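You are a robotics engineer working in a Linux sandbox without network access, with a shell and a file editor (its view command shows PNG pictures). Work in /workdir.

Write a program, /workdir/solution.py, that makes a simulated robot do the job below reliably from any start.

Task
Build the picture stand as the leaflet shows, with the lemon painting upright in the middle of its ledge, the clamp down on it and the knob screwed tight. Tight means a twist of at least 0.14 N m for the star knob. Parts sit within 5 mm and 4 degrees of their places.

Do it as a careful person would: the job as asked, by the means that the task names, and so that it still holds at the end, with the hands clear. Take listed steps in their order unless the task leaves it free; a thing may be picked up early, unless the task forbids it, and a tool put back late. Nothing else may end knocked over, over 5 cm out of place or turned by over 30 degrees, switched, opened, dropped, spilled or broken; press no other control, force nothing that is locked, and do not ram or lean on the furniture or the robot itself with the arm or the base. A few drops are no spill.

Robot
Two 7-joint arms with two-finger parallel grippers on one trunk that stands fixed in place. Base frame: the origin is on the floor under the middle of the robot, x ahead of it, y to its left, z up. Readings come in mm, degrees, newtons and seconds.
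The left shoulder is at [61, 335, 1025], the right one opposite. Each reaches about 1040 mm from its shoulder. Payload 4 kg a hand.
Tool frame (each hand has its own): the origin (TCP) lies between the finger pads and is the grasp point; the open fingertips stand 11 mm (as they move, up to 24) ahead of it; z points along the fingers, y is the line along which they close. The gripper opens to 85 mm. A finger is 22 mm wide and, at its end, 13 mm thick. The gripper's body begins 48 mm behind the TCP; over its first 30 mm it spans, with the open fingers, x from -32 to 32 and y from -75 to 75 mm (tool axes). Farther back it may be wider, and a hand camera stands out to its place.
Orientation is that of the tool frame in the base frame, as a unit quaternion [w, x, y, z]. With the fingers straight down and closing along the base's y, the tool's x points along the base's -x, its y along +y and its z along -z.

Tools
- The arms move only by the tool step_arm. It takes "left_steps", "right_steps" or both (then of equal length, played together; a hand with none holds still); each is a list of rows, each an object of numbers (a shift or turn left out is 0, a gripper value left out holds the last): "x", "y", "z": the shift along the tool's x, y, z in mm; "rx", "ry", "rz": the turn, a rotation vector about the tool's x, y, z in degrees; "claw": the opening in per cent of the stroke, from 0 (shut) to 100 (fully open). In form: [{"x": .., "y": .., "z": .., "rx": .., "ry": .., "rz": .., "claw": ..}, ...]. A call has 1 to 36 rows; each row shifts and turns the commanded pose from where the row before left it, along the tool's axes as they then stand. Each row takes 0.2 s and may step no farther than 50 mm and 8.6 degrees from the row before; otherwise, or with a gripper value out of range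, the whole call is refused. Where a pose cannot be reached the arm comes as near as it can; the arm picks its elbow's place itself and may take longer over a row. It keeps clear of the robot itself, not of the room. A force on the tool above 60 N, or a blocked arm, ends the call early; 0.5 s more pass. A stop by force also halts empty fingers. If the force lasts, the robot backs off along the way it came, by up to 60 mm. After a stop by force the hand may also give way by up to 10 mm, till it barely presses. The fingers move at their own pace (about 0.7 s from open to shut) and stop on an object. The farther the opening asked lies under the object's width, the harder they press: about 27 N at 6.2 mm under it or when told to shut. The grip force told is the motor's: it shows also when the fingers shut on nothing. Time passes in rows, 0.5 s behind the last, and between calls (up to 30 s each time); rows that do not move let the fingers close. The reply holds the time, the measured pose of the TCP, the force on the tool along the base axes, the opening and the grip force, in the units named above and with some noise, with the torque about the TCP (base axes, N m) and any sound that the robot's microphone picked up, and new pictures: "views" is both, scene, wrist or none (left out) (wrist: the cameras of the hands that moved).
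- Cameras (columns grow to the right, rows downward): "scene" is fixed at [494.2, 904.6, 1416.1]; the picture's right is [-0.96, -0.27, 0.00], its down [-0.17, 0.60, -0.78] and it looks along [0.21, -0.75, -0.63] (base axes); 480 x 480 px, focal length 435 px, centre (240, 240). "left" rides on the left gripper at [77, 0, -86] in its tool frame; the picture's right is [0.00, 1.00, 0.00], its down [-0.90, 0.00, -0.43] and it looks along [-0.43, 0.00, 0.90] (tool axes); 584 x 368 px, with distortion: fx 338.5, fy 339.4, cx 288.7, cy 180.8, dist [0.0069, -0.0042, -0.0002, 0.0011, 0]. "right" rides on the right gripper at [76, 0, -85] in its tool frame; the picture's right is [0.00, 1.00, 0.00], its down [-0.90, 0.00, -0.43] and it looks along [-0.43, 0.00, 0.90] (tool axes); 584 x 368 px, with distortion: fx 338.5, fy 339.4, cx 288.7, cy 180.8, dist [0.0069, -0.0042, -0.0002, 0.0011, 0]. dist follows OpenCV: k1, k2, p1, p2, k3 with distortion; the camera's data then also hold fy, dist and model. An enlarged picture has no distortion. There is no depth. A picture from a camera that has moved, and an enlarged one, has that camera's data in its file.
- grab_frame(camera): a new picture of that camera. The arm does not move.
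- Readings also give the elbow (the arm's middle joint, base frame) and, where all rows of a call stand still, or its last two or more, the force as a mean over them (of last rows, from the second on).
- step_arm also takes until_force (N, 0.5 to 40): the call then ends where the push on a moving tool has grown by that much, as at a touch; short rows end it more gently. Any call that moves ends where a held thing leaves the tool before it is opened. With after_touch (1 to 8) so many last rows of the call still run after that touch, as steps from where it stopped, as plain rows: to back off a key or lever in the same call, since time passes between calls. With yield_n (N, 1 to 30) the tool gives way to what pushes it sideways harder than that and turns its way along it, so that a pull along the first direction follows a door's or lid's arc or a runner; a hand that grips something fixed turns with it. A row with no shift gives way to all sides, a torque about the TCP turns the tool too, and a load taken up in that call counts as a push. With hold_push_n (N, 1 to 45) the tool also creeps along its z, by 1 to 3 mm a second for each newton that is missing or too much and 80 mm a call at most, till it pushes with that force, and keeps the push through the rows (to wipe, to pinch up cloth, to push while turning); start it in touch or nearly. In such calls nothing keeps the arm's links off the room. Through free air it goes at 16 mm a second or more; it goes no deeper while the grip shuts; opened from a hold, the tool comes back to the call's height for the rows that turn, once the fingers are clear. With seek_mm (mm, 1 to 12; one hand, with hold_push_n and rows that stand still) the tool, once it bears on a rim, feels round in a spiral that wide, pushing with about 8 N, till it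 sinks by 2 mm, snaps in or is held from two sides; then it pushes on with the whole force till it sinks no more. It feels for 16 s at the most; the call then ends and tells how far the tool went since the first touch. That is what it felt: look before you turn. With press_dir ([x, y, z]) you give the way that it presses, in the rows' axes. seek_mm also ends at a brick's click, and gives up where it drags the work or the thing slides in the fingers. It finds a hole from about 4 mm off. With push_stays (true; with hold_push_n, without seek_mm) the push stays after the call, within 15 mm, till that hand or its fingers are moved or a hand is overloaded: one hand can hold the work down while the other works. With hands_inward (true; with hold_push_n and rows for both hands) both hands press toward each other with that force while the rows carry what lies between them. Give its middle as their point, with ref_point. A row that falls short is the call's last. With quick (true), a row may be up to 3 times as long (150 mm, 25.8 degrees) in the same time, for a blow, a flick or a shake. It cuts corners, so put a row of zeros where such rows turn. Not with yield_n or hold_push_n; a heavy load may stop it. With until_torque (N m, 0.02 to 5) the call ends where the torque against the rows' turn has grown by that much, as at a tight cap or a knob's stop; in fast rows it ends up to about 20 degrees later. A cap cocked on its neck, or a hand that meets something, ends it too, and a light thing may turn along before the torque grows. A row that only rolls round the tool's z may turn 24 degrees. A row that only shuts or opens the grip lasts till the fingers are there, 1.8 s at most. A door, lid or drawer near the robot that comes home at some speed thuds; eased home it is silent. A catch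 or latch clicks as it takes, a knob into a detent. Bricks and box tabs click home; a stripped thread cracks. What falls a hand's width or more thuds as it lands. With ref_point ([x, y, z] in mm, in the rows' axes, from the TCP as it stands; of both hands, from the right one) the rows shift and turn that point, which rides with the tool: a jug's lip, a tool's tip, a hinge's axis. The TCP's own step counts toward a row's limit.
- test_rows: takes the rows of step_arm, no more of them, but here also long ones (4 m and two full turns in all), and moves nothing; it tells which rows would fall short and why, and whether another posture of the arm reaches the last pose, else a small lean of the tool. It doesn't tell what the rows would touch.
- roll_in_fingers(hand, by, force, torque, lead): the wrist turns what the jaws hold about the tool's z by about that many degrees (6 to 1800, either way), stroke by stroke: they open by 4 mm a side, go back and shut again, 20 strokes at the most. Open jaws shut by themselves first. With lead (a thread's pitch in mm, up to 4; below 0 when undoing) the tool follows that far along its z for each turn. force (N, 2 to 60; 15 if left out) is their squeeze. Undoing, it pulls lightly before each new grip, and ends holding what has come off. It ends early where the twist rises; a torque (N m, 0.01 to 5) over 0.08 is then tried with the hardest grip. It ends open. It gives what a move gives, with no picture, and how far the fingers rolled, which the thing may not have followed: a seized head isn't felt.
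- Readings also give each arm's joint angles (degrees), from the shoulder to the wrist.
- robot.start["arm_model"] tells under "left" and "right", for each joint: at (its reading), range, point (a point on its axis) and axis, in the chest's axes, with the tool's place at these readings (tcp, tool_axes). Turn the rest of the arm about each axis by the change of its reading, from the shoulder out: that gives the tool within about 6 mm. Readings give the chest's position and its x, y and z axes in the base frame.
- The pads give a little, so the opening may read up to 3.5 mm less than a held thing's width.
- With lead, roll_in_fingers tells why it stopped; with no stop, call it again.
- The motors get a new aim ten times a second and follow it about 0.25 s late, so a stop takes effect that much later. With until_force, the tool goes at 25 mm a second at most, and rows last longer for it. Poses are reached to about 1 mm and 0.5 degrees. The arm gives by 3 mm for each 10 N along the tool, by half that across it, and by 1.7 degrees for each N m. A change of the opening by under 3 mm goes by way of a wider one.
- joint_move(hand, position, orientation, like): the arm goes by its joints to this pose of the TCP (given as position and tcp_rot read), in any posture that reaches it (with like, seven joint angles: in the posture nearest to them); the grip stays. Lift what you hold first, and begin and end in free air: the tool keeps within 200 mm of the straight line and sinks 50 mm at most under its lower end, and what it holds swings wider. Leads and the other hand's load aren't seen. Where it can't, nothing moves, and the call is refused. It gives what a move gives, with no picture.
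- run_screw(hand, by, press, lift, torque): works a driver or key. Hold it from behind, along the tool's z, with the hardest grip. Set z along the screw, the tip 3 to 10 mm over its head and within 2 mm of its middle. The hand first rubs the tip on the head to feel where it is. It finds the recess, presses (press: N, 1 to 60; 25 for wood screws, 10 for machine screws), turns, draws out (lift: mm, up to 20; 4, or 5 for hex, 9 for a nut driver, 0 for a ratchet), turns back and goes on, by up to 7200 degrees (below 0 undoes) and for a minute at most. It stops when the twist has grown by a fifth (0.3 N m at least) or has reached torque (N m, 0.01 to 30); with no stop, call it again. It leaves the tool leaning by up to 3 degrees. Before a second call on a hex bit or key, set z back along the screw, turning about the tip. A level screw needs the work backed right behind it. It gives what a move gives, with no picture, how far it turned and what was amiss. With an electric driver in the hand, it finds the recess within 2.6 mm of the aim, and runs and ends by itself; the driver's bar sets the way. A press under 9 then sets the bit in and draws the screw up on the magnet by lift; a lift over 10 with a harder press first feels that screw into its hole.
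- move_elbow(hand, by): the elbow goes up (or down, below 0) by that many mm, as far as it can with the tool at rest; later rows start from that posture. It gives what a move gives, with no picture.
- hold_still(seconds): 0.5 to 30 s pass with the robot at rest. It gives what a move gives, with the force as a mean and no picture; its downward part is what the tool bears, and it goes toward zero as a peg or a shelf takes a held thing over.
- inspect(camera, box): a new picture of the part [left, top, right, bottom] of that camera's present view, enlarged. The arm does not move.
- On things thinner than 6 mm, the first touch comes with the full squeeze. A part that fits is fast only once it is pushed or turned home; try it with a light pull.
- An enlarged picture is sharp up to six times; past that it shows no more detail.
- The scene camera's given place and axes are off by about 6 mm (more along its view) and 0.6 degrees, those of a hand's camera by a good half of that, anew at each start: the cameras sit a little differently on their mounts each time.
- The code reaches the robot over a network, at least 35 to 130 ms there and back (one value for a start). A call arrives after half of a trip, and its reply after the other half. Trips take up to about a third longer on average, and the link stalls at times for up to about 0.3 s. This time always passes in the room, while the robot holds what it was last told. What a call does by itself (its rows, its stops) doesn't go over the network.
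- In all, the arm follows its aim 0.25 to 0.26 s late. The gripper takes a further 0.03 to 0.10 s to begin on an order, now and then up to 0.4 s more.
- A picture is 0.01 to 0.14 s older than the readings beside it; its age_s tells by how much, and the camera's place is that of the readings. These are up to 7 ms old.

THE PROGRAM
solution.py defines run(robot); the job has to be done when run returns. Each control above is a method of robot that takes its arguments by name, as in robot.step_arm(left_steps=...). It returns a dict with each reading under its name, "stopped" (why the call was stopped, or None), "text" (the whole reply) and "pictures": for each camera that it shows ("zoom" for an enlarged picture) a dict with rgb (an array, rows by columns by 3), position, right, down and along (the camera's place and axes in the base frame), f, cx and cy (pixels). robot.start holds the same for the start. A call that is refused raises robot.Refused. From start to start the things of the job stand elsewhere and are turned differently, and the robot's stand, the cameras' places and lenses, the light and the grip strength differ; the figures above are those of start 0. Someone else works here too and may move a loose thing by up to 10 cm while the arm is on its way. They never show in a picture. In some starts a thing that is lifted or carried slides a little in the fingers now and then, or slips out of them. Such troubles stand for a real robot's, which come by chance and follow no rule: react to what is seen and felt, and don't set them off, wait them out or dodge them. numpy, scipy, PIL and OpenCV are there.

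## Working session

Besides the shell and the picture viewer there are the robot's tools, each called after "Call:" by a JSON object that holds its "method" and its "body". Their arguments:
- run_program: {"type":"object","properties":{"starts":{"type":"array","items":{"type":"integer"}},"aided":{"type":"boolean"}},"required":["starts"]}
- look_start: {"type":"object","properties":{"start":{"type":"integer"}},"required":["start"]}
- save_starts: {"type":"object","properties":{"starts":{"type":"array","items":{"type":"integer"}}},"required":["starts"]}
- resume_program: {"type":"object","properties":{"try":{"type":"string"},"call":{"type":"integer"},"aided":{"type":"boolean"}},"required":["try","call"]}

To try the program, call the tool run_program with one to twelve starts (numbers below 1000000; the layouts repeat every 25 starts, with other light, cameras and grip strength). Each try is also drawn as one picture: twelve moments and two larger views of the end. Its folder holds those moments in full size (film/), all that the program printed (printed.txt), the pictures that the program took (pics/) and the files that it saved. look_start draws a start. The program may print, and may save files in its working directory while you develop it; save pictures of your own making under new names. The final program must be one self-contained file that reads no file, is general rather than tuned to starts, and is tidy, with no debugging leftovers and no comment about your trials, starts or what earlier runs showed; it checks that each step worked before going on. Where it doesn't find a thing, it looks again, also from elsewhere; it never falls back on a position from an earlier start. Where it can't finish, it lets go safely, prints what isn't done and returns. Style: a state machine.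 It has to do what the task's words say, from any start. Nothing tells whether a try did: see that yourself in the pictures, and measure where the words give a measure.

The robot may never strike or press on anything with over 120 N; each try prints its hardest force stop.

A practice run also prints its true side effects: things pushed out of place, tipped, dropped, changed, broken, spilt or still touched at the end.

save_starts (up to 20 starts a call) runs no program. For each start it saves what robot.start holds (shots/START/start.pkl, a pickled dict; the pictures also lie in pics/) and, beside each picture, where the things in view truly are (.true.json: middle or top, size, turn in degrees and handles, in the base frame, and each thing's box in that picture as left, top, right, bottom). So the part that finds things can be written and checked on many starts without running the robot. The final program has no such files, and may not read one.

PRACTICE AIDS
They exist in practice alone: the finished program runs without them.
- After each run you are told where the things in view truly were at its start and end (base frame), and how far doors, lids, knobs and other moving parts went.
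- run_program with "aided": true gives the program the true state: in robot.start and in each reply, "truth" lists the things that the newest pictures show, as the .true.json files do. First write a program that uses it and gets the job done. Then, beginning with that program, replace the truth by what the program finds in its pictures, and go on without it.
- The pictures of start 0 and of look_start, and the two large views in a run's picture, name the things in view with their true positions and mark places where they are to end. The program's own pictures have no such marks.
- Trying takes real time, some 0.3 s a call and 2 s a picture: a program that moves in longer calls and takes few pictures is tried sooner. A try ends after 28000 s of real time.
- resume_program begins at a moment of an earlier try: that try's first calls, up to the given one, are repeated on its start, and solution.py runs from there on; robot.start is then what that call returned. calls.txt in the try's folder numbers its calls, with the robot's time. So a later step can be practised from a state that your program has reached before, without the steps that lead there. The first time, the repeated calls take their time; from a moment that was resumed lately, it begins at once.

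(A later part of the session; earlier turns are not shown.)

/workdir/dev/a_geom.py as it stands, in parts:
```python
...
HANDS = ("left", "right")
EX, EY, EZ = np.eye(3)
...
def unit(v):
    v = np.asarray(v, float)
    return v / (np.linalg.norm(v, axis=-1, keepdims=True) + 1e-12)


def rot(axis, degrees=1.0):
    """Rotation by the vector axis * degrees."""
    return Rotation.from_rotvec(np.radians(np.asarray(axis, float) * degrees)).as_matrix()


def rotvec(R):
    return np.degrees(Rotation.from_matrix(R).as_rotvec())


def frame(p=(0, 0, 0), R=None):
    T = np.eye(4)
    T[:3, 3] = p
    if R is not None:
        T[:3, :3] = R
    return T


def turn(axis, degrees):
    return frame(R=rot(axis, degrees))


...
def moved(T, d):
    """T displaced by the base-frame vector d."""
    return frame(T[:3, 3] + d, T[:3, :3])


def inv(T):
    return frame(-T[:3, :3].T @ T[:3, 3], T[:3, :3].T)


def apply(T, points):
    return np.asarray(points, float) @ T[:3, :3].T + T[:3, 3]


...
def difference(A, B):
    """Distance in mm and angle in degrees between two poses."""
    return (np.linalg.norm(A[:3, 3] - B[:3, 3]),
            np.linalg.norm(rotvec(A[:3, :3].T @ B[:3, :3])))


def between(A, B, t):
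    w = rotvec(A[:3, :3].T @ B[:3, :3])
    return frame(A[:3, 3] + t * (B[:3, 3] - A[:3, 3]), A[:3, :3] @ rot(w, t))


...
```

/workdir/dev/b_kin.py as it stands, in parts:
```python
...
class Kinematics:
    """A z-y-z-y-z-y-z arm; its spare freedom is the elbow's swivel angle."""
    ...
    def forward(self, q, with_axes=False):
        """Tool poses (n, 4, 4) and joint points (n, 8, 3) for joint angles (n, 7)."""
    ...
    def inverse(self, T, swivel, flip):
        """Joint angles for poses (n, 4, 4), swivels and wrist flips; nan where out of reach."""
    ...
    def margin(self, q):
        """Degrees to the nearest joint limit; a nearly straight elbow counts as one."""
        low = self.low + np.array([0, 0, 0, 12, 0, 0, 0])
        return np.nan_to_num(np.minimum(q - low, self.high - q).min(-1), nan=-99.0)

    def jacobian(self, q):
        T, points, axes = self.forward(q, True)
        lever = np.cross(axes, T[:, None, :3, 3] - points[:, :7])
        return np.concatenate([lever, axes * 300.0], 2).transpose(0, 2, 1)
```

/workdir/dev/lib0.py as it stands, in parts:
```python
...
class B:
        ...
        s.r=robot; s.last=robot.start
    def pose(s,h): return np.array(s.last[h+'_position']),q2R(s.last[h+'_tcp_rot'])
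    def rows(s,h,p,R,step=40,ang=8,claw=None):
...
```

View /tmp/m.png

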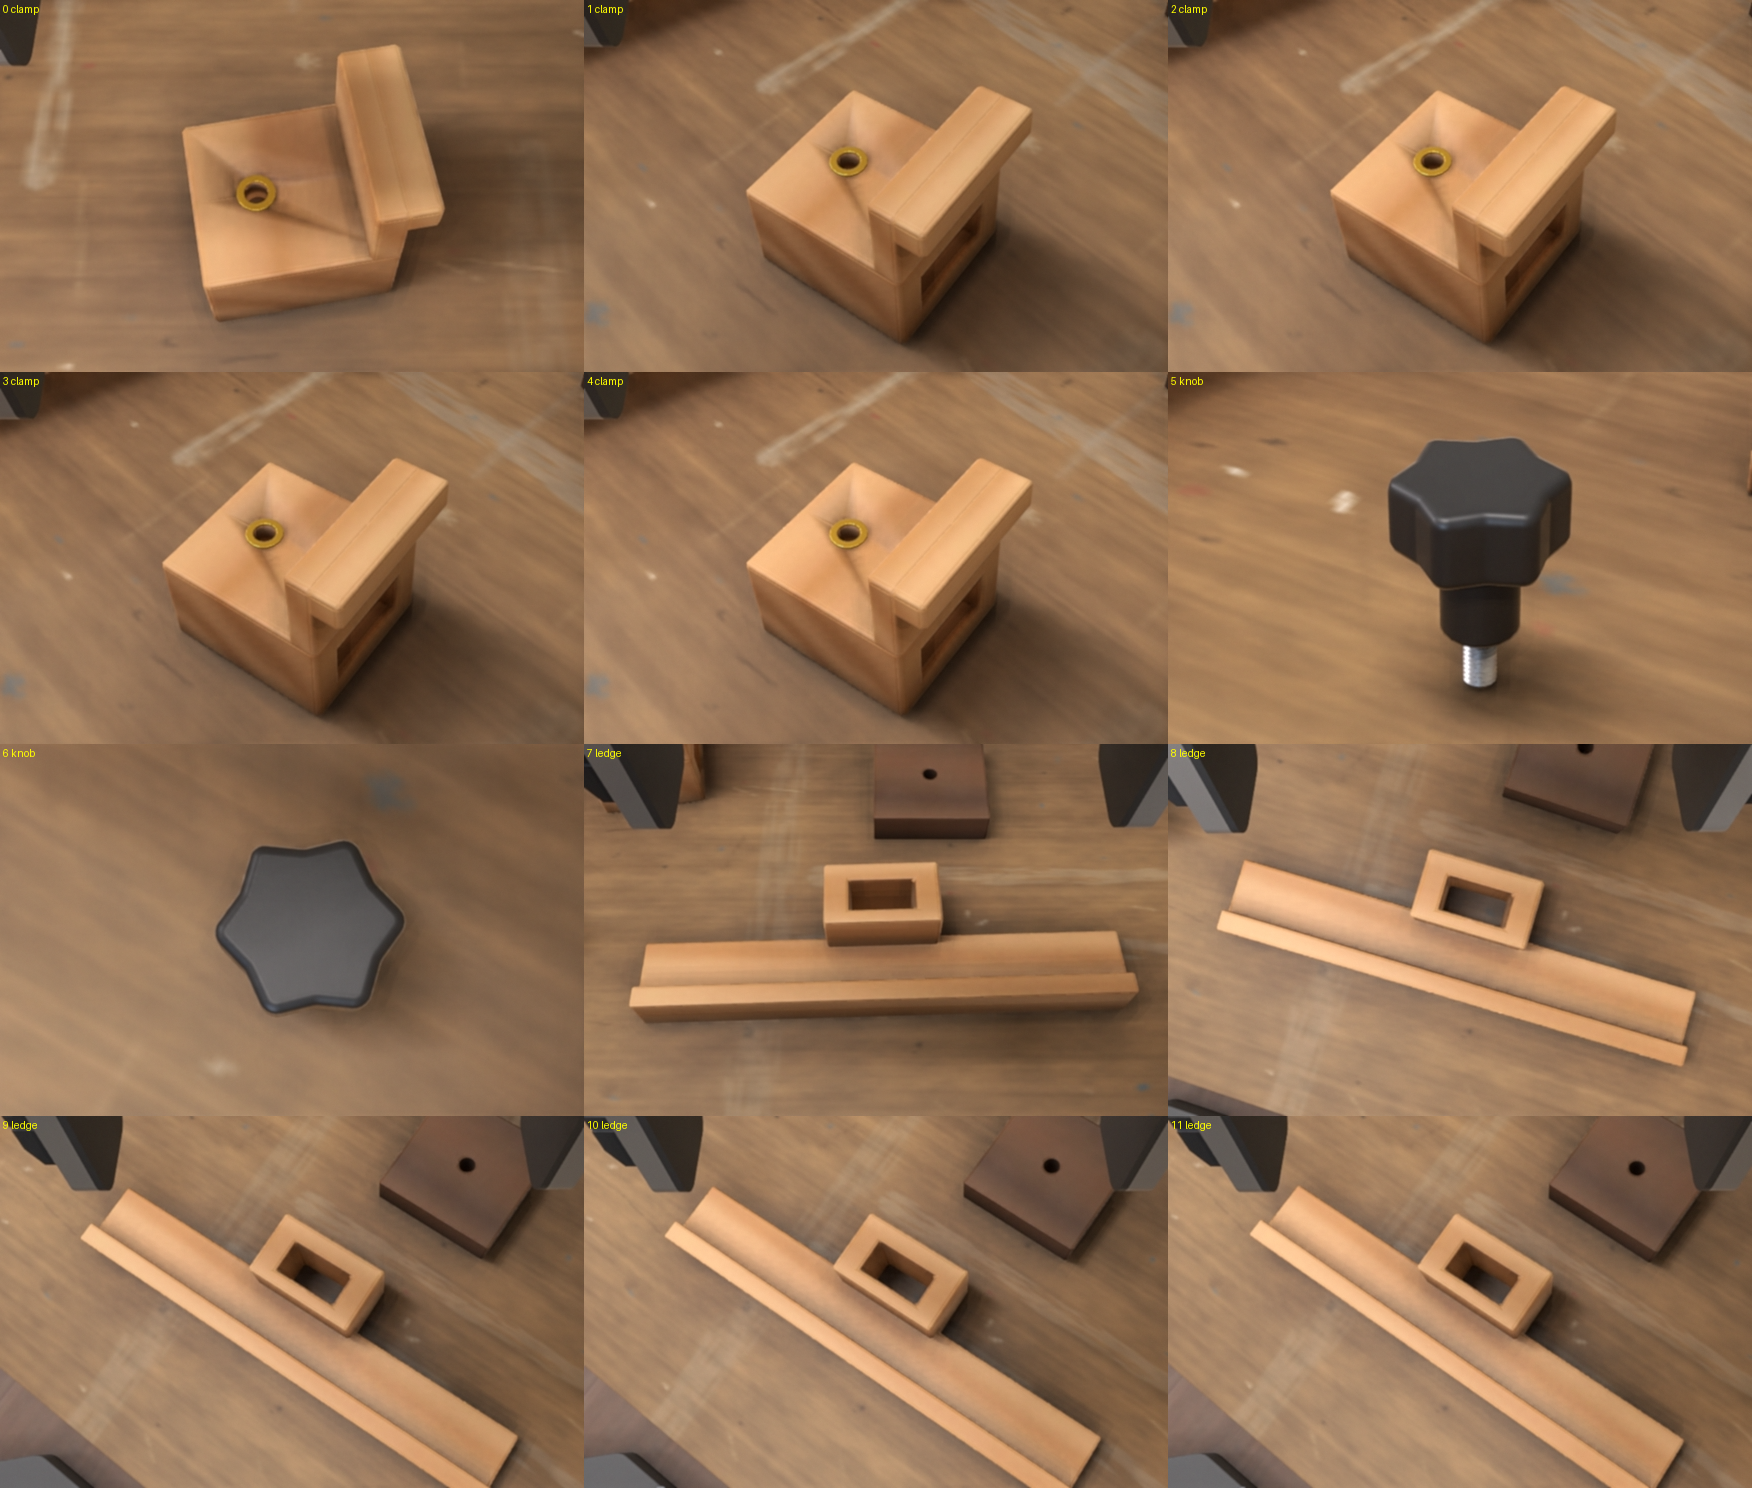

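```bash
cd /workdir; ls runs/006_start0/pics; python3 - <<'E'
import pickle,numpy as np,cv2,json,glob
exec(open('dev/a_geom.py').read())
fs=sorted(glob.glob('runs/006_start0/pics/*_left.png'))[1:]
ims=[]
for k,f in enumerate(fs):
    p={a:np.array(b) for a,b in json.load(open(f[:-3]+'json')).items()}; rgb=cv2.imread(f)
    T=frame([480,-100,1000],np.diag([-1.,1,-1]))@turn(EZ,90*(k>0))
    ax=0 if abs(T[0,0])>.9 else 1
    u,v=np.meshgrid(np.arange(-130,130,.6),np.arange(-400,50,.6))
    P=np.zeros(u.shape+(3,));P[...,ax]=u;P[...,2]=v
    d=apply(T,P)-p['position'];z=d@p['along']
    im=cv2.remap(rgb,(p['cx']+p['f']*(d@p['right'])/z-.5).astype('f'),(p['cy']+p['fy']*(d@p['down'])/z-.5).astype('f'),cv2.INTER_CUBIC)
    for a in range(-100,101,50): x=int((130+a)/.6);cv2.line(im,(x,0),(x,900),(0,200,0),1)
    for a in range(-400,50,50): y=int((400+a)/.6);cv2.line(im,(0,y),(520,y),(0,200,0),1);cv2.putText(im,str(a),(2,y),0,.5,(255,0,0))
    ims.append(im)
cv2.imwrite('/tmp/m.png',np.concatenate(ims,1))
E
```

```text
000_left.json
000_left.png
000_right.json
000_right.png
000_scene.json
000_scene.png
006_left.json
006_left.png
009_left.json
009_left.png
013_left.json
013_left.png
016_left.json
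016_left.png
```

View /tmp/m.png

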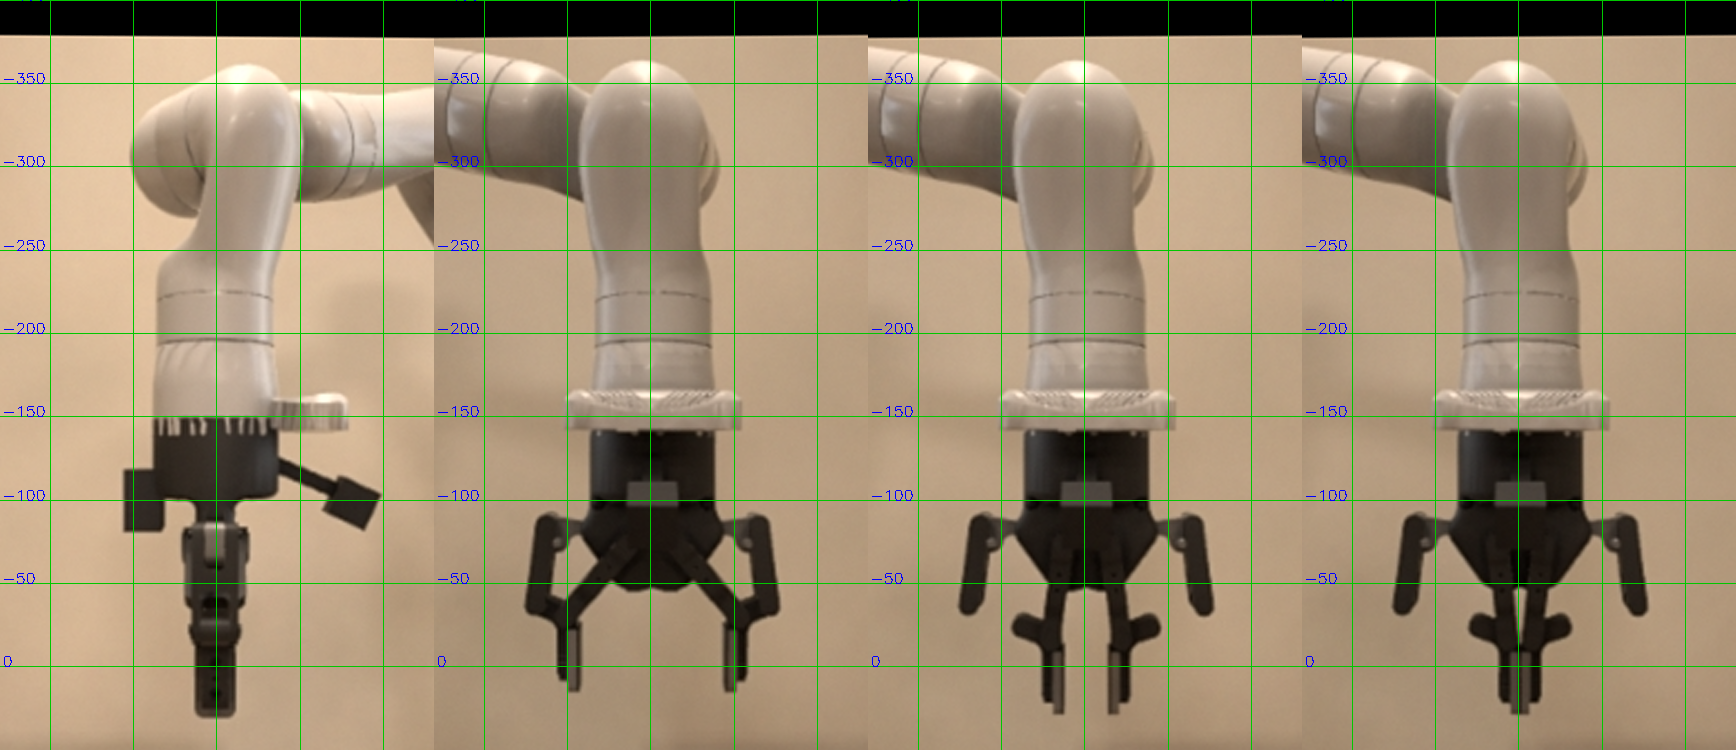

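```bash
cd /workdir; python3 - <<'E'
import pickle,numpy as np,json
np.set_printoptions(precision=1,suppress=True,linewidth=150)
def ray(s,u,v):
    p=pickle.load(open(f'shots/{s}/start.pkl','rb'))['pictures']['scene']
    return p['position'],p['along']+(u-p['cx'])/p['f']*p['right']+(v-p['cy'])/p['f']*p['down']
def tri(L):
    A=np.zeros((3,3));b=np.zeros(3)
    for o,d in L:
        d=d/np.linalg.norm(d);M=np.eye(3)-np.outer(d,d);A+=M;b+=M@o
    x=np.linalg.solve(A,b);return x,[np.linalg.norm(np.cross(x-o,d/np.linalg.norm(d))) for o,d in L]
print(tri([ray(0,453,167),ray(4,441,638-480),ray(3,1808-1440,313),ray(9,936-480,1109-960),ray(10,1393-960,1158-960),ray(7,1893-1440,668-480)]))
for s in range(12):
  st=pickle.load(open(f'shots/{s}/start.pkl','rb'));print(st['right_elbow'],st['right_joint angles'],st['left_joint angles'])
E
```

```text
(array([270.3, -21.3, 969.5]), [np.float64(18.086814552853017), np.float64(51.976828920468755), np.float64(41.424670990827366), np.float64(26.07920740374796), np.float64(20.32267158547094), np.float64(37.384208882991736)])
[183.7, -356.3, 1428.8] [-8.6, 17.9, -44.6, 85.4, 12.6, 81.8, 143.5] [6.9, 17.9, -29.0, 76.5, 8.6, 87.8, 145.0]
[249.2, -467.0, 1375.8] [-33.6, 34.4, -71.1, 90.9, 33.0, 78.7, 138.9] [0.2, 23.9, -42.8, 84.5, 16.3, 78.0, 136.2]
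[192.7, -346.1, 1423.3] [-5.3, 19.0, -43.0, 84.1, 12.9, 81.9, 142.1] [2.0, 30.0, -33.2, 73.3, 16.1, 81.1, 145.9]
[199.1, -554.9, 1351.4] [120.1, -39.9, 76.9, 94.4, 38.8, 94.9, 136.9] [33.6, 17.1, -11.3, 89.0, 3.4, 74.2, 134.7]
[258.4, -393.7, 1392.1] [-15.9, 30.5, -52.0, 82.1, 24.1, 78.9, 143.2] [-4.3, 28.6, -38.2, 76.0, 17.4, 81.2, 146.9]
[176.6, -389.8, 1425.3] [-24.3, 18.6, -61.9, 86.5, 16.4, 84.7, 142.1] [-0.5, 28.5, -33.6, 74.8, 15.5, 81.2, 147.8]
[246.7, -429.4, 1386.7] [-25.1, 31.2, -59.2, 88.9, 27.4, 75.5, 142.5] [8.9, 16.9, -24.6, 80.0, 7.0, 84.6, 146.8]
[203.1, -334.5, 1416.4] [0.5, 20.5, -37.5, 86.1, 12.6, 77.7, 141.1] [3.3, 15.5, -28.5, 83.6, 7.4, 82.7, 148.1]
[181.6, -384.1, 1426.2] [-20.1, 19.4, -58.9, 85.9, 16.6, 84.0, 140.9] [-24.0, 20.1, -64.2, 85.1, 18.1, 86.0, 139.9]
[256.8, -425.5, 1382.6] [-23.3, 32.0, -60.7, 85.3, 28.1, 79.0, 141.1] [-5.8, 21.2, -26.1, 85.7, 9.5, 75.2, 158.9]
[182.3, -351.8, 1428.5] [-8.3, 17.9, -44.9, 83.7, 12.6, 83.5, 143.4] [-8.0, 24.7, -34.0, 83.8, 13.9, 75.7, 152.9]
[229.4, -244.5, 1400.4] [29.8, 26.2, 53.5, 88.7, -21.5, 75.9, -153.8] [7.0, 33.7, -32.9, 69.2, 17.7, 81.9, 142.2]
```

```bash
cd /workdir; cat > dev/c_boxes.py <<'E'
# ------------------------------------------------------------------ solids

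class Boxes:
    """Oriented boxes with rounded margins; centres and axes may carry a batch axis."""

    def __init__(self, centre, axes, half, radius):
        self.centre, self.axes, self.half, self.radius = centre, axes, half, radius

    @staticmethod
    def of(spans, radius=0.0):
        """From rows (x0, x1, y0, y1, z0, z1)."""
        s = np.array(spans, float).reshape(-1, 3, 2)
        return Boxes(s.mean(2), np.tile(np.eye(3), (len(s), 1, 1)),
                     np.abs(s[..., 1] - s[..., 0]) / 2, np.zeros(len(s)) + radius)

    @staticmethod
    def join(groups):
        groups = list(groups) or [Boxes.of([])]
        return Boxes(np.concatenate([g.centre for g in groups], -2),
                     np.concatenate([g.axes for g in groups], -3),
                     np.concatenate([g.half for g in groups]),
                     np.concatenate([g.radius for g in groups]))

    def at(self, T):
        R = T[..., None, :3, :3]
        centre = (R @ self.centre[..., None])[..., 0] + T[..., None, :3, 3]
        return Boxes(centre, R @ self.axes, self.half, self.radius)

    def grown(self, by):
        return Boxes(self.centre, self.axes, self.half, self.radius + by)

    def item(self, i):
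        return Boxes(self.centre[i], self.axes[i], self.half, self.radius)

    def corners(self):
        signs = np.array(list(itertools.product((-1, 1), repeat=3)))
        local = signs * self.half[:, None]
        return (self.centre[:, None] + local @ self.axes.transpose(0, 2, 1)).reshape(-1, 3)


def gap(moving, fixed, cap=40.0):
    """Least distance, up to cap, from each batch item of moving to the fixed boxes."""
    n = len(moving.centre)
    out = np.full(n, cap)
    if not len(fixed.half) or not n:
        return out
    to_local = fixed.axes.transpose(1, 0, 2).reshape(3, -1)
    local = (moving.centre @ to_local).reshape(n, -1, len(fixed.half), 3)
    local -= np.einsum("bi,bij->bj", fixed.centre, fixed.axes)
    outside = np.maximum(np.abs(local) - fixed.half, 0.0)
    reach = np.linalg.norm(moving.half, axis=1) + moving.radius + cap
    i, a, b = np.nonzero((outside ** 2).sum(-1) < (reach[:, None] + fixed.radius) ** 2)
    if not len(i):
        return out
    t, ha, hb = local[i, a, b], moving.half[a], fixed.half[b]
    A = moving.axes[i, a].transpose(0, 2, 1) @ fixed.axes[b]
    near = np.clip(t, -hb, hb)
    for _ in range(3):
        own = t + np.einsum("ki,kij->kj", np.clip(np.einsum("kij,kj->ki", A, near - t), -ha, ha), A)
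        near = np.clip(own, -hb, hb)
    eye = np.broadcast_to(np.eye(3), A.shape)
    crossed = np.cross(A[:, :, None], eye[:, None]).reshape(-1, 9, 3)
    axes = np.concatenate([A, eye, crossed, (own - near)[:, None]], 1)
    size = np.linalg.norm(axes, axis=2)
    apart = (np.abs(axes @ t[..., None]) - np.abs(axes) @ hb[..., None]
             - np.abs(axes @ A.transpose(0, 2, 1)) @ ha[..., None])[..., 0]
    apart = np.where(size > 1e-3, apart / np.maximum(size, 1e-3), -1e3).max(1)
    np.minimum.at(out, i, apart - moving.radius[a] - fixed.radius[b])
    return out


def hidden(eye, points, boxes, shrink=0.0):
    """Which points the boxes hide from the eye."""
    if not len(boxes.half) or not len(points):
        return np.zeros(len(points), bool)
    half = boxes.half + boxes.radius[:, None] * 0.9 - shrink
    o = np.einsum("bi,bij->bj", eye - boxes.centre, boxes.axes)
    d = ((points - eye) @ boxes.axes.transpose(1, 0, 2).reshape(3, -1)).reshape(len(points), -1, 3)
    d = 1.0 / np.where(np.abs(d) < 1e-9, 1e-9, d)
    t0, t1 = (-half - o) * d, (half - o) * d
    enter, leave = np.minimum(t0, t1).max(2), np.maximum(t0, t1).min(2)
    return ((enter < leave) & (enter > 0) & (enter < 1)).any(1)


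def fingertip(opening):
    """How far the fingertips stand ahead of the TCP."""
    return 24.0 - 57.0 * (1.0 - np.sqrt(1.0 - ((opening / 2.0 - 6.0) / 57.0) ** 2))


def finger_boxes(opening):
    h, t = opening / 2.0, fingertip(opening)
    return Boxes.of([(x0, x1, s * y0, s * y1, z0, z1) for s in (1, -1)
                     for x0, x1, y0, y1, z0, z1 in ((-11, 11, h, h + 13, t - 38, t),
                                                    (-15, 15, h, h + 31, t - 58, t - 37),
                                                    (-20, 20, 58, 76, -60, -32))])


PALM = Boxes.of([(-20, 20, -76, 76, -92, -56), (-20, 20, -40, 40, -60, -46),
                 (-56, -30, -18, 18, -120, -80), (58, 100, -17, 17, -122, -80),
                 (30, 82, -50, 50, -167, -140)])
WRIST = Boxes.of([(-12, 12, -12, 12, -240, -122)], 25.0)
TRUNK = Boxes.of([(-200, 175, -430, 430, 500, 800), (-200, 140, -250, 250, 500, 1000)])


def hand_boxes(opening):
    return Boxes.join([finger_boxes(opening), PALM, WRIST])


def limb_boxes(kin, points):
    """Capsules for forearm, elbow, wrist, wrist link, upper arm and base column."""
    ends = ((3, 5), (3, 3), (5, 5), (5, 6), (1, 3), (0, 1))
    a, b = (points[:, [e[k] for e in ends]] for k in (0, 1))
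    b[:, 3] = (a[:, 3] + b[:, 3]) / 2
    axes = np.zeros(a.shape + (3,))
    axes[..., 2] = z = unit(b - a + 1e-6 * EZ)
    axes[..., 0] = x = unit(np.cross(z, (0.36, 0.48, 0.8)))
    axes[..., 1] = np.cross(z, x)
    half = np.array([kin.fore, 0, 0, 84.0, kin.upper, 130.0])[:, None] * EZ / 2
    return Boxes((a + b) / 2, axes, half, np.array([48.0, 66.0, 58.0, 44.0, 54.0, 54.0]))


E
cat > dev/d_plan.py <<'E'
# ---------------------------------------------------------- motion planning

SWIVELS = np.arange(-90.0, 91.0, 15.0)
JOINT_COST = np.array([1.0, 1.0, 0.7, 0.8, 0.6, 0.7, 0.45])


class Space:
    """Where one arm may go among fixed obstacles, with a given opening and load."""

    def __init__(self, kin, obstacles, robot, opening=85.0, load=None):
        self.kin, self.obstacles, self.robot = kin, obstacles, robot
        self.hand = hand_boxes(opening)
        self.tool = self.hand if load is None else Boxes.join([self.hand, load])

    def clearance(self, q, cap=40.0):
        """Room in mm; the links and the rest of the robot get an extra margin."""
        q = np.atleast_2d(q)
        if len(q) > 300:
            return np.concatenate([self.clearance(q[i:i + 300], cap) for i in range(0, len(q), 300)])
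        T, points = self.kin.forward(q)
        limbs, tool = limb_boxes(self.kin, points), self.tool.at(T)
        outer = Boxes(limbs.centre[:, :4], limbs.axes[:, :4], limbs.half[:4], limbs.radius[:4])
        room = gap(Boxes.join([tool, limbs.grown(8.0)]), self.obstacles, cap)
        room = np.minimum(room, gap(Boxes.join([tool, outer]), self.robot, cap + 15.0) - 15.0)
        shoulder, upper = points[:, 1:2], points[:, 3:4] - points[:, 1:2]
        along = np.clip(((tool.centre - shoulder) * upper).sum(2, keepdims=True) / self.kin.upper ** 2, -0.7, 1)
        own = np.linalg.norm(tool.centre - shoulder - along * upper, axis=2)
        return np.minimum(room, (own - np.linalg.norm(self.tool.half, axis=1) - 70.0).min(1))

    def postures(self, poses, margin=6.0):
        """All postures for poses (n, 4, 4) as (index of the pose, joints, swivel, flip)."""
        index, swivel, flip = (g.ravel() for g in np.meshgrid(np.arange(len(poses)), SWIVELS, (1.0, -1.0)))
        wrist = poses[:, :3, 3] - self.kin.hand * poses[:, :3, 2]
        ok = (np.linalg.norm(wrist - self.kin.shoulder, axis=1) < self.kin.upper + self.kin.fore)[index]
        index, swivel, flip = index[ok], swivel[ok], flip[ok]
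        q = self.kin.inverse(poses[index], swivel, flip) if len(index) else np.zeros((0, 7))
        ok = self.kin.margin(q) > margin
        return index[ok], q[ok], swivel[ok], flip[ok]

    def follow(self, q, poses):
        """Joint tracks (n, m, 7) along poses (n, m, 4, 4) with least joint motion; nan if lost."""
        q, track = q.copy(), []
        for k in range(poses.shape[1]):
            for _ in range(3):
                T = self.kin.forward(q)[0]
                w = Rotation.from_matrix(poses[:, k, :3, :3] @ T[:, :3, :3].transpose(0, 2, 1)).as_rotvec()
                e = np.concatenate([poses[:, k, :3, 3] - T[:, :3, 3], 300.0 * w], 1)
                J = self.kin.jacobian(q)
                Jt = J.transpose(0, 2, 1)
                q = q + np.degrees(Jt @ np.linalg.solve(J @ Jt + 25.0 * np.eye(6), e[..., None]))[..., 0]
            track.append(np.where(np.linalg.norm(e, axis=1, keepdims=True) < 2.0, q, np.nan))
        return np.stack(track, 1)

    def segment_free(self, a, b, need):
        """The room asked for grows from what the ends have to the full need."""
        steps = max(2, int(np.abs(b - a) @ (0.5, 0.5, 0.4, 0.4, 0.25, 0.25, 0.15)) + 2)
        q = np.linspace(a, b, steps)
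        return all((self.clearance(part, 30.0) >= need(part)).all()
                   for part in (q[::4], q[2::4], q[1::2]) if len(part))

    def route(self, start, goal, rng, room=22.0):
        """A list of joint waypoints from start to goal, or None."""
        ends = np.array([start, goal])
        have = np.minimum(self.clearance(ends) - 1.5, room)

        def need(q):
            away = np.abs(q[:, None] - ends).max(2)
            return np.minimum((have + 0.6 * away).min(1), room)

        if self.segment_free(start, goal, need):
            return [goal]
        path = self.detour(start, goal, rng, need) or self.grow_trees(start, goal, rng, need)
        if path is None:
            return None
        i, short = 0, []
        while i < len(path) - 1:
            i = next(j for j in range(len(path) - 1, i, -1)
                     if j == i + 1 or self.segment_free(path[i], path[j], need))
            short.append(path[i])
        return short

    def detour(self, start, goal, rng, need):
        spread = np.array([25.0, 25.0, 25.0, 25.0, 25.0, 25.0, 20.0]) * rng.uniform(0.3, 1.5, (400, 1))
        via = start + rng.uniform(0.0, 1.0, (400, 1)) * (goal - start) + spread * rng.normal(size=(400, 7))
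        via = via[self.kin.margin(via) > 5.0]
        via = via[self.clearance(via) >= 35.0]
        cost = sum(np.linalg.norm((via - q) * JOINT_COST, axis=1) for q in (start, goal))
        for q in via[np.argsort(cost)[:40]]:
            if self.segment_free(start, q, need) and self.segment_free(q, goal, need):
                return [start, q, goal]
        return None

    def grow_trees(self, start, goal, rng, need):
        trees = [([start], [-1]), ([goal], [-1])]
        low = np.maximum(np.minimum(start, goal) - 70.0, self.kin.low + 5.0)
        high = np.minimum(np.maximum(start, goal) + 70.0, self.kin.high - 5.0)

        def extend(tree, target):
            i = int(np.argmin(np.linalg.norm((np.array(tree[0]) - target) * JOINT_COST, axis=1)))
            d = target - tree[0][i]
            q = tree[0][i] + d * min(1.0, 25.0 / (np.linalg.norm(d * JOINT_COST) + 1e-9))
            if not self.segment_free(tree[0][i], q, need):
                return None
            tree[0].append(q)
            tree[1].append(i)
            return q

        def branch(tree):
            i = len(tree[0]) - 1
            while i >= 0:
                yield tree[0][i]
                i = tree[1][i]

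        for k in range(1200):
            q = extend(trees[k % 2], rng.uniform(low, high))
            while q is not None:
                reached = extend(trees[1 - k % 2], q)
                if reached is None:
                    break
                if np.allclose(reached, q):
                    return list(branch(trees[0]))[::-1] + list(branch(trees[1]))[1:]
        return None

    def legs(self, a, b):
        """Cuts a joint segment till the tool stays near the straight line on each leg."""
        p = self.kin.forward(np.linspace(a, b, 13))[0][:, :3, 3]
        astray = np.linalg.norm(p - np.linspace(p[0], p[-1], 13), axis=1).max()
        if astray < 110.0 and p[:, 2].min() > min(p[0, 2], p[-1, 2]) - 25.0:
            return [b]
        middle = (a + b) / 2
        return self.legs(a, middle) + self.legs(middle, b)


E
cat > dev/e_arm.py <<'E'
# --------------------------------------------------------------- the robot

CAMERA_MOUNT = frame((76.8, 0.0, -85.3), np.array([[0.0, -0.9026, -0.4305],
                                                   [1.0, 0.0, 0.0],
                                                   [0.0, -0.4305, 0.9026]]) / (1.0, 1.0000086, 1.0000086))


class Trouble(Exception):
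    """A step did not go as planned."""


class Arm:
    """One arm: its readings, its commanded pose and its camera."""

    def __init__(self, rig, name):
        self.rig, self.name = rig, name
        start = rig.robot.start
        self.kin = Kinematics(start["arm_model"][name], np.array(start["chest position"]))
        self.offset = np.zeros(3)
        self.camera_bias = np.zeros(3)
        self.mount = CAMERA_MOUNT.copy()
        self.lens = start["pictures"][name]
        self.aim = self.pose
        self.load = None

    def reading(self, key):
        return self.rig.readings[f"{self.name}_{key}"]

    @property
    def pose(self):
        w, x, y, z = self.reading("tcp_rot")
        return frame(self.reading("position") + self.offset, Rotation.from_quat([x, y, z, w]).as_matrix())

    @property
    def joints(self):
        return np.array(self.reading("joint angles"), float)

    @property
    def opening(self):
        return float(self.reading("finger_gap"))

    @property
    def force(self):
        return np.array(self.reading("ft_force"), float)

    def boxes(self):
        limbs = limb_boxes(self.kin, self.kin.forward(self.joints)[1]).item(0)
        return Boxes.join([limbs, hand_boxes(self.opening).at(self.pose)])

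    def step(self, rows, **options):
        """Plays rows; returns why they were cut short, or None."""
        stopped = self.rig.call("step_arm", **{f"{self.name}_steps": rows}, **options)
        if stopped or "hold_push_n" in options or "yield_n" in options:
            self.aim = self.pose
        else:
            for row in rows:
                v = [row.get(k, 0.0) for k in ("x", "y", "z", "rx", "ry", "rz")]
                self.aim = self.aim @ frame(v[:3], rot(v[3:]))
        return stopped

    def rows_to(self, goals, pace):
        rows, last = [], self.aim
        for goal in goals:
            distance, angle = difference(last, goal)
            n = int(max(1, np.ceil(distance / pace), np.ceil(angle / min(6.0, 1.0 + pace / 3.0))))
            poses = [between(last, goal, k / n) for k in range(n + 1)]
            for a, b in zip(poses, poses[1:]):
                d = inv(a) @ b
                values = np.r_[d[:3, 3], rotvec(d[:3, :3])]
                rows.append(dict(zip(("x", "y", "z", "rx", "ry", "rz"), map(float, values))))
            last = goal
        return rows

    def line(self, *goals, pace=20.0, rest=0, **options):
        """Straight moves through the goals at pace mm a row, then rest rows at a standstill."""
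        rows = self.rows_to(goals, pace) + [{}] * rest
        for i in range(0, len(rows), 36):
            stopped = self.step(rows[i:i + 36], **options)
            if stopped:
                return stopped
        return None

    def settle(self, goal, tolerance=0.3, tries=4):
        """Trims the commanded pose till the measured one is at the goal."""
        for _ in range(tries):
            distance, angle = difference(self.pose, goal)
            if distance < tolerance and angle < 0.6 * tolerance:
                break
            self.line(self.aim @ between(np.eye(4), inv(self.pose) @ goal, 0.8), pace=5.0, rest=2)

    def wait(self, seconds=0.5):
        self.rig.call("hold_still", seconds=seconds)

    def grip(self, opening):
        self.step([{"claw": float(np.clip(opening / 0.85, 0.0, 100.0))}])

    def swing(self, q):
        T = self.kin.forward(q)[0][0]
        x, y, z, w = Rotation.from_matrix(T[:3, :3]).as_quat()
        stopped = self.rig.call("joint_move", hand=self.name, position=(T[:3, 3]).tolist(),
                                orientation=[w, x, y, z], like=q.tolist())
        self.aim = self.pose if stopped else moved(T, self.offset)
        return stopped


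class Rig:
    """The robot and its latest readings."""

    def __init__(self, robot):
        self.robot = robot
        self.readings = dict(robot.start)
        self.arms = {name: Arm(self, name) for name in HANDS}

    def call(self, method, **arguments):
        try:
            reply = getattr(self.robot, method)(**arguments)
        except self.robot.Refused as refusal:
            raise Trouble(f"{method} was refused: {refusal}") from None
        self.readings.update(reply)
        return reply["stopped"]

    def other(self, arm):
        return self.arms["left" if arm.name == "right" else "right"]


E
cat > dev/t_collect.py <<'E'
import pickle,time
np.set_printoptions(precision=2,suppress=True,linewidth=170)
def run(robot):
    rig=Rig(robot); rng=np.random.default_rng(0); log=[]
    G=[Boxes.of([(470,1300,-700,1500,680,740),(-500,1400,-700,-560,0,2500),(940,1250,60,510,740,1020)])]
    for t in robot.start['truth']:
        s=np.array(t['size'])/2
        if t['tilt']==90: s=s[[0,2,1]]
        G.append(Boxes.of([(-s[0],s[0],-s[1],s[1],-s[2],s[2])]).at(frame(t['centre'],rot(EZ,t['yaw']))))
    obst=Boxes.join(G)
    def space(a): return Space(a.kin,obst,Boxes.join([TRUNK,rig.other(a).boxes()]))
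    def go(a,poses):
        S=space(a); i,q,sw,fl=S.postures(np.array(poses))
        ok=S.clearance(q)>15
        if not ok.any(): print('no posture'); return False
        q=q[ok]; q=q[np.argmin(np.abs((q-a.joints)*JOINT_COST).max(1)+0.3*np.abs(sw[ok]))]
        t=time.time(); path=S.route(a.joints,q,rng)
        if path is None: print('no path'); return False
        print('path',len(path),time.time()-t,q)
        last=a.joints
        for w in path:
            for l in S.legs(last,w):
                try: r=a.swing(l)
                except Trouble as e: print(e); return False
                print('  ',r,rig.readings['t'],a.joints-l)
            last=w
        return True
    def cams(target,dist,az,el,rolls=range(0,360,45)):
        z=rot(EZ,az)@rot(EY,el)@EX; x=rot(EZ,az)@EY
        C=frame(np.array(target)-dist*z,np.stack([x,np.cross(z,x),z],1))
        return [C@turn(EZ,r)@turn(EX,6)@inv(CAMERA_MOUNT) for r in rolls]
    def shot(h,name,target,dist,az,el,rads,rolls=range(0,360,45)):
        a=rig.arms[h]; print(h,name,az,el)
        if not go(a,cams(target,dist,az,el,rolls)): return
        a.wait(0.8)
        f=robot.grab_frame(camera=h)['pictures'][h]
        zs=[]
        for off,rad in rads:
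            d=np.array(target)+off-f['position'];z=d@f['along'];c=np.array([f['cx']+f['f']*(d@f['right'])/z,f['cy']+f['f']*(d@f['down'])/z]); r=rad*f['f']/z
            box=[max(0,c[0]-r*1.587),max(0,c[1]-r),min(584,c[0]+r*1.587),min(368,c[1]+r)]
            zs.append(robot.inspect(camera=h,box=[float(x) for x in box])['pictures']['zoom'])
        log.append(dict(name=name,h=h,zooms=zs,full=f,pose=a.pose,q=a.joints))
        pickle.dump(dict(log=log,start=robot.start),open('log.pkl','wb'))
    O=np.zeros(3)
    R=rig.arms['right'];L=rig.arms['left']
    for az,el,ro in [(0,65,0),(0,88,0),(40,70,0),(0,80,-60),(0,75,90),(70,60,0),(0,80,180)]:
        shot('right','survey',[700,-120,740],450,az,el,[],[ro])
    for az,el in [(100,30),(10,30),(-60,35),(30,85)]:
        shot('right','clamp',[712,-145,770],230,az,el,[(O,45)])
    for az,el in [(-10,10),(50,20)]:
        shot('right','knob',[601,-101,765],220,az,el,[(O,28)])
    for az,el in [(0,25),(70,35),(-60,30),(0,88)]:
        shot('right','ledge',[595,-270,765],260,az,el,[(O,80),(np.array([15,0,0]),35)])
    for az,el in [(-25,30),(50,40),(65,70)]:
        shot('right','painting',[870,-208,826],340,az,el,[(O,130)])
    for az,el in [(80,40),(80,78),(0,25),(30,55)]:
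        shot('right','base',[713,56,766],330,az,el,[(O,130),(np.array([-4,-22,20]),35),(np.array([-94,-4,20]),35)])
    go(R,[frame([430,-300,1080],np.diag([-1.,1,-1]))])
    for az,el,ro in [(0,65,0),(0,88,0),(-40,70,0),(0,80,-60),(0,75,90),(-70,60,0),(0,80,180)]:
        shot('left','survey',[680,250,740],450,az,el,[],[ro])
    for az,el in [(-90,40),(-50,60)]:
        shot('left','base',[713,56,766],330,az,el,[(O,130)])
    for az,el in [(-65,25),(-100,45)]:
        shot('left','painting',[870,-208,826],500,az,el,[(O,130)])
    for az,el in [(0,40),(-90,45),(-90,85)]:
        shot('left','sticks',[660,290,750],330,az,el,[(O,130),(np.array([125,-45,0]),55)])
        shot('left','rail',[642,502,750],280,az,el,[(O,100),(O,30)])
    shot('left','trunk',[60,-100,850],700,-120,30,[])
    shot('left','trunk',[60,0,850],500,-150,60,[])
E
cat dev/a_geom.py dev/b_kin.py dev/c_boxes.py dev/d_plan.py dev/e_arm.py dev/t_collect.py > solution.py
```

```text
(no output)
```

Call:
{"method": "run_program", "body": {"starts": [0], "aided": true}}

```text
start 0: the program ran to its end; ended at 294 s after 171 calls; force stops 0; side effects: none; picture: runs/007_start0/film.png
truly, at the start (base frame, mm): stand base middle [713.0, 56.0, 766.0], turned -11.0 degrees; long mast middle [672.0, 232.0, 747.0], turned -92.0 degrees; side post middle [661.0, 292.0, 748.0], turned -95.0 degrees; side post middle [606.0, 347.0, 748.0], turned -92.0 degrees; canvas ledge middle [595.0, -270.0, 758.0], turned -88.0 degrees; top rail middle [642.0, 502.0, 749.0], turned -27.0 degrees; lemon painting middle [870.0, -208.0, 826.0], turned -115.0 degrees; canvas clamp middle [712.0, -145.0, 769.0], turned 10.0 degrees; star knob middle [601.0, -101.0, 761.0], turned 94.0 degrees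; knob block middle [695.0, -295.0, 749.0], turned -90.0 degrees
truly, at the end (base frame, mm): stand base middle [713.0, 56.0, 766.0], turned -11.0 degrees; long mast middle [672.0, 232.0, 747.0], turned -92.0 degrees; side post middle [661.0, 292.0, 748.0], turned -95.0 degrees; side post middle [606.0, 347.0, 748.0], turned -92.0 degrees; canvas ledge middle [595.0, -270.0, 758.0], turned -88.0 degrees; top rail middle [642.0, 502.0, 749.0], turned -27.0 degrees; lemon painting middle [870.0, -208.0, 826.0], turned -115.0 degrees; canvas clamp middle [712.0, -145.0, 769.0], turned 10.0 degrees; star knob middle [601.0, -101.0, 761.0], turned 94.0 degrees; knob block middle [695.0, -295.0, 749.0], turned -90.0 degrees
91.2 [ 1.03 -0.12  2.8   0.26 -1.63 -0.15  0.63]
left survey 0 80
path 1 0.006775379180908203 [ -7.48  44.89  -0.    40.58 -26.56 103.68 125.61]
   None 206.9 [-0.72  0.21 -2.2  -0.28  1.36 -0.18 -0.61]
left survey 0 75
path 1 0.007755279541015625 [  29.36   32.28   -0.     68.66   34.48   84.62 -128.67]
   None 215.6 [ 0.22 -0.09  0.6   0.02 -0.34 -0.06  0.38]
   None 222.7 [ 0.14  0.12  0.3  -0.16 -0.18  0.18  0.37]
left survey -70 60
path 1 0.006247520446777344 [  3.68  38.47  21.1   53.34 -11.46  90.29 -96.89]
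   None 227.3 [-0.28  0.03 -0.9  -0.14  0.66 -0.09 -0.21]
left survey 0 80
path 1 0.007142305374145508 [ 13.2    8.71  -0.   107.79  21.58  24.28 -29.79]
   None 233.0 [-0.2   0.09 -0.1  -0.09 -0.28  0.02  0.39]
left base -90 40
path 1 0.0066318511962890625 [-14.37  41.27 -22.22  84.89 -18.48  34.15 -41.08]
   None 237.3 [ 1.37 -0.37  2.12 -0.09 -2.02  0.45  1.28]
left base -50 60
path 1 0.008127212524414062 [  28.61   35.82    0.     76.34   21.7    55.62 -129.85]
   None 244.2 [ 1.29 -0.22  2.5   0.36 -2.   -0.72  1.65]
left painting -65 25
path 1 0.006386995315551758 [   6.9    43.49    0.     58.15  -31.73   63.   -111.06]
   None 249.2 [-0.1   0.21 -0.2  -0.35  0.23  0.2   0.06]
left painting -100 45
no posture
left sticks 0 40
path 1 0.008157491683959961 [  37.37   20.88   40.17  118.6   -27.42   28.95 -159.03]
   None 254.3 [-0.67 -0.18 -0.67  0.1  -0.08 -0.15 -0.07]
left rail 0 40
path 1 0.006650686264038086 [  11.11   35.61   53.58  111.23  -59.62   45.16 -103.37]
   None 259.5 [-0.81 -0.51 -1.48 -0.03  0.82 -1.06 -0.83]
left sticks -90 45
path 1 0.007338285446166992 [-24.08  37.39   0.    87.03 -37.59  49.33  -6.18]
   None 266.9 [-0.02  0.01 -0.1  -0.03  0.09  0.07 -0.12]
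left rail -90 45
path 1 0.004804372787475586 [-40.55  49.42   0.    69.59 -34.5   61.94   3.69]
   None 270.1 [-0.05  0.18 -0.1  -0.29  0.1   0.26 -0.19]
left sticks -90 85
path 1 0.0058443546295166016 [-31.5   34.37 -25.33  89.32 -24.4   44.27  71.71]
   None 275.9 [-0.3   0.13 -0.57  0.18  0.3  -0.27 -0.11]
left rail -90 85
path 1 0.004282951354980469 [-36.9   44.21   0.    76.03 -39.79  64.07 100.25]
   None 279.8 [-0.8  -0.11 -1.5   0.27  0.89 -0.87 -0.65]
left trunk -120 30
path 1 0.005728483200073242 [-44.3    0.41  -0.   100.28 -31.85 106.69  15.75]
   None 286.4 [ 3.2  -0.01  3.1   0.12 -0.05 -0.09  0.05]
left trunk -150 60
path 1 0.0050907135009765625 [ -0.33   1.99   0.   105.83 -45.88 105.89  99.72]
   None 293.0 [-4.57  0.21 -4.8  -0.13  0.08 -0.19  0.08]
```

```bash
cd /workdir; cat runs/007_start0/printed.txt | cut -c1-150 | head -70; grep -c "no p" runs/007_start0/printed.txt; grep -i "refus\|stopped" runs/007_start0/printed.txt
```

```text
right survey 0 65
path 1 0.009749174118041992 [ 20.72  41.04   0.    45.36  -2.33  99.67 159.01]
   None 2.7 [-0.72  0.06 -1.5   0.04  0.73 -0.07 -0.51]
right survey 0 88
no posture
right survey 40 70
no posture
right survey 0 80
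no posture
right survey 0 75
path 1 0.008365392684936523 [  3.09  25.63   0.    79.84 -35.02  62.67 104.37]
   None 7.6 [ 0.81 -0.03  1.3   0.06 -0.58  0.23  0.33]
right survey 70 60
path 1 0.010982036590576172 [   7.22   42.1     0.     45.19    1.34   93.39 -117.15]
   None 21.0 [ 0.48  0.3   1.4  -0.49 -1.04  0.51  0.75]
right survey 0 80
path 1 0.008318662643432617 [ 30.4   17.3   -0.    96.35  36.28  34.51 -54.89]
   None 26.3 [-0.6  -0.   -0.5  -0.15 -0.48  0.19  0.39]
right clamp 100 30
path 1 0.008869171142578125 [-19.39  55.37 -18.28  76.   -36.97  45.46 -11.27]
   None 32.2 [-0.11  0.33 -0.22 -0.5   0.67  0.34 -0.53]
right clamp 10 30
path 1 0.010009288787841797 [   1.5    39.3    -0.    112.99 -101.29   27.14 -110.18]
   None 39.5 [-0.7   0.   -1.   -0.19  0.49 -0.74 -0.22]
right clamp -60 35
path 2 0.09067416191101074 [  33.58   59.11   -0.     49.97 -155.54  -73.96 -101.06]
   None 43.5 [-1.99  0.15 -3.15 -0.35  1.76 -1.7  -0.61]
   None 47.8 [-1.08 -0.01 -3.1   0.13  2.64 -0.24 -1.44]
right clamp 30 85
path 1 0.014151334762573242 [  9.3   37.13  -0.    99.04 -53.56  15.15  69.48]
   None 54.4 [-0.45  0.08 -0.95  0.13  1.63 -0.37 -1.19]
   None 59.4 [-1.    0.17 -1.5  -0.34  2.96 -0.45 -2.78]
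right knob -10 10
path 2 0.1084604263305664 [ 53.38  45.71   0.   124.03 107.58  44.62  13.11]
   None 63.4 [-0.51  0.06 -0.61  0.1   0.48 -0.28 -0.35]
   None 67.4 [-0.3  -0.02 -0.26  0.14  0.5  -0.1  -0.58]
   None 71.3 [-1.18 -0.11 -1.4  -0.03 -0.08  0.78  0.49]
right knob 50 20
path 2 0.12412905693054199 [  1.4   37.08  -0.   123.67  74.36 -29.01 149.34]
   None 77.1 [-0.8   0.16 -1.17 -0.03  0.26  0.86 -0.23]
   None 81.4 [ 0.1   0.02  0.1   0.13 -0.56 -0.09  0.56]
right ledge 0 25
path 2 0.06267166137695312 [ 40.91  35.55  -0.   136.5  100.43  43.99  73.96]
   None 84.9 [-0.96  0.02 -0.84 -0.28  1.31  0.17 -0.86]
   None 87.4 [-0.64  0.03 -0.82 -0.34 -3.26  0.44  3.19]
   None 89.8 [ 0.39  0.15  0.5  -0.    0.37 -0.19 -0.26]
right ledge 70 35
path 1 0.012599945068359375 [ -23.92   30.4     0.    122.94   96.21  -30.91 -155.43]
   None 98.0 [ 0.81 -0.05  1.05 -0.07 -0.91 -0.44  0.57]
   None 104.5 [ 0.92 -0.    1.4   0.06 -0.31 -0.89  0.53]
right ledge -60 30
path 1 0.011525392532348633 [ 24.14  38.2  -24.47 119.78  88.01  52.81 -30.7 ]
   None 110.1 [ 0.03  0.    0.14  0.01  0.54 -0.01 -0.6 ]
   None 114.0 [ 0.86 -0.3   1.37 -0.18 -0.41 -0.91  0.3 ]
right ledge 0 88
path 1 0.010350227355957031 [  9.88  20.95   0.   121.17  48.86   7.22 -56.9 ]
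   None 118.8 [-1.38  0.05 -1.6  -0.27  0.74  0.58 -0.3 ]
right painting -25 30
path 1 0.009689569473266602 [  2.74  33.82 -26.14  98.48  72.23  22.42  39.82]
   None 126.1 [ 1.46 -0.52  2.34  0.32 -0.53 -1.32 -0.22]
right painting 50 40
path 1 0.01037907600402832 [ 12.06  35.4   24.31  81.04 144.13 -36.89 112.89]
   None 132.1 [-0.26 -0.2  -0.61  0.16  0.87  0.39 -0.69]
right painting 65 70
path 1 0.006417751312255859 [ 14.92  40.04  21.4   62.62 158.82 -43.43 157.32]
   None 136.7 [ 0.08 -0.14  0.1   0.28 -0.02  0.33  0.28]
right base 80 40
path 1 0.0069506168365478516 [ 14.9   35.55  -0.    92.29 147.18 -24.12 127.23]
   None 140.6 [ 1.4  -0.15  1.8   0.31 -1.78 -0.08  1.37]
right base 80 78
5
```

```bash
cd /workdir; cat > /tmp/chk.py <<'E'
import pickle,numpy as np,cv2
D=pickle.load(open('runs/007_start0/log.pkl','rb'))
L=D['log']
for l in L[4::3]:
    f=l['full']
    for z in l['zooms'][:2]:
        H,W=z['rgb'].shape[:2]
        u,v=np.meshgrid(np.arange(W)+.5,np.arange(H)+.5)
        x=(u-z['cx'])/z['f'];y=(v-z['cy'])/z['f']
        k1,k2,p1,p2,_=f['dist'];r2=x*x+y*y
        xd=x*(1+k1*r2+k2*r2*r2)+2*p1*x*y+p2*(r2+2*x*x);yd=y*(1+k1*r2+k2*r2*r2)+p1*(r2+2*y*y)+2*p2*x*y
        im=cv2.remap(f['rgb'],(xd*f['f']+f['cx']-.5).astype('f'),(yd*f['fy']+f['cy']-.5).astype('f'),cv2.INTER_CUBIC)
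        s=z['f']/f['f']
        a=cv2.cvtColor(im,cv2.COLOR_RGB2GRAY).astype('f');b=cv2.GaussianBlur(cv2.cvtColor(z['rgb'],cv2.COLOR_RGB2GRAY).astype('f'),(0,0),s*.7)
        w=np.eye(2,3,dtype='f');cc,w=cv2.findTransformECC(b,a,w,cv2.MOTION_AFFINE)
        c=w@[W/2,H/2,1]-[W/2,H/2]
        print(l['h'],l['name'],round(s,2),(H,W),np.round(c/s,3),np.round((w[:,:2]-np.eye(2)).ravel()*1000,1),round(cc,4),np.round(z['position']-f['position'],2))
ims=[l['full']['rgb'][::-1,::-1] for l in L if l['name'] in('survey','trunk')]
print(len(ims)); ims+=[ims[0]*0]*(-len(ims)%3)
cv2.imwrite('/tmp/m.png',np.concatenate([np.concatenate(ims[i:i+3],1) for i in range(0,len(ims),3)])[...,::-1])
E
python3 /tmp/chk.py
```

```text
right clamp 2.74 (372, 584) [0.199 0.047] [ 1.2 -2.5 -0.2 -0.7] 0.9949 [-0.1 -0.1  0. ]
right clamp 2.74 (372, 584) [0.146 0.138] [0.8 1.1 0.7 3.5] 0.995 [0. 0. 0.]
right ledge 1.74 (372, 584) [-0.007  0.209] [ 0.2 -0.1 -0.1 -0.1] 0.9968 [0. 0. 0.]
right ledge 4.18 (372, 584) [-0.072  0.235] [-0.4 -0.4  0.1 -3. ] 0.9856 [0. 0. 0.]
right ledge 1.75 (372, 584) [0.008 0.076] [ 0.2 -0.9 -0.4  1.2] 0.9952 [ 0.  -0.1  0. ]
right ledge 4.03 (372, 584) [ 0.116 -0.016] [4.4 3.4 0.1 0.7] 0.9874 [ 0.  -0.1  0. ]
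right painting 1.41 (372, 584) [0.045 0.107] [-0.1 -0.1 -0.1  0.3] 0.9984 [0. 0. 0.]
right base 1.37 (372, 584) [0.011 0.163] [-0.1 -0.1 -0.1  0.3] 0.9988 [0. 0. 0.]
right base 4.84 (372, 584) [0.209 0.28 ] [-1.7 -2.3  1.2 -0.5] 0.9946 [0. 0. 0.]
left base 1.38 (372, 584) [0.049 0.125] [-0.1 -0.1 -0.   0.5] 0.9981 [0. 0. 0.]
left rail 1.52 (372, 584) [0.013 0.074] [-0.   0.   0.2  0.3] 0.9981 [0. 0. 0.]
left rail 5.05 (372, 584) [-0.002  0.238] [-0.   1.2  2.4 -0.5] 0.995 [0. 0. 0.]
left sticks 1.37 (372, 584) [0.025 0.114] [0.1 0.2 0.  0.8] 0.9978 [0. 0. 0.]
left sticks 3.41 (372, 584) [0.054 0.034] [ 1.2 -0.2 -1.6  1.9] 0.986 [0. 0. 0.]
12
```

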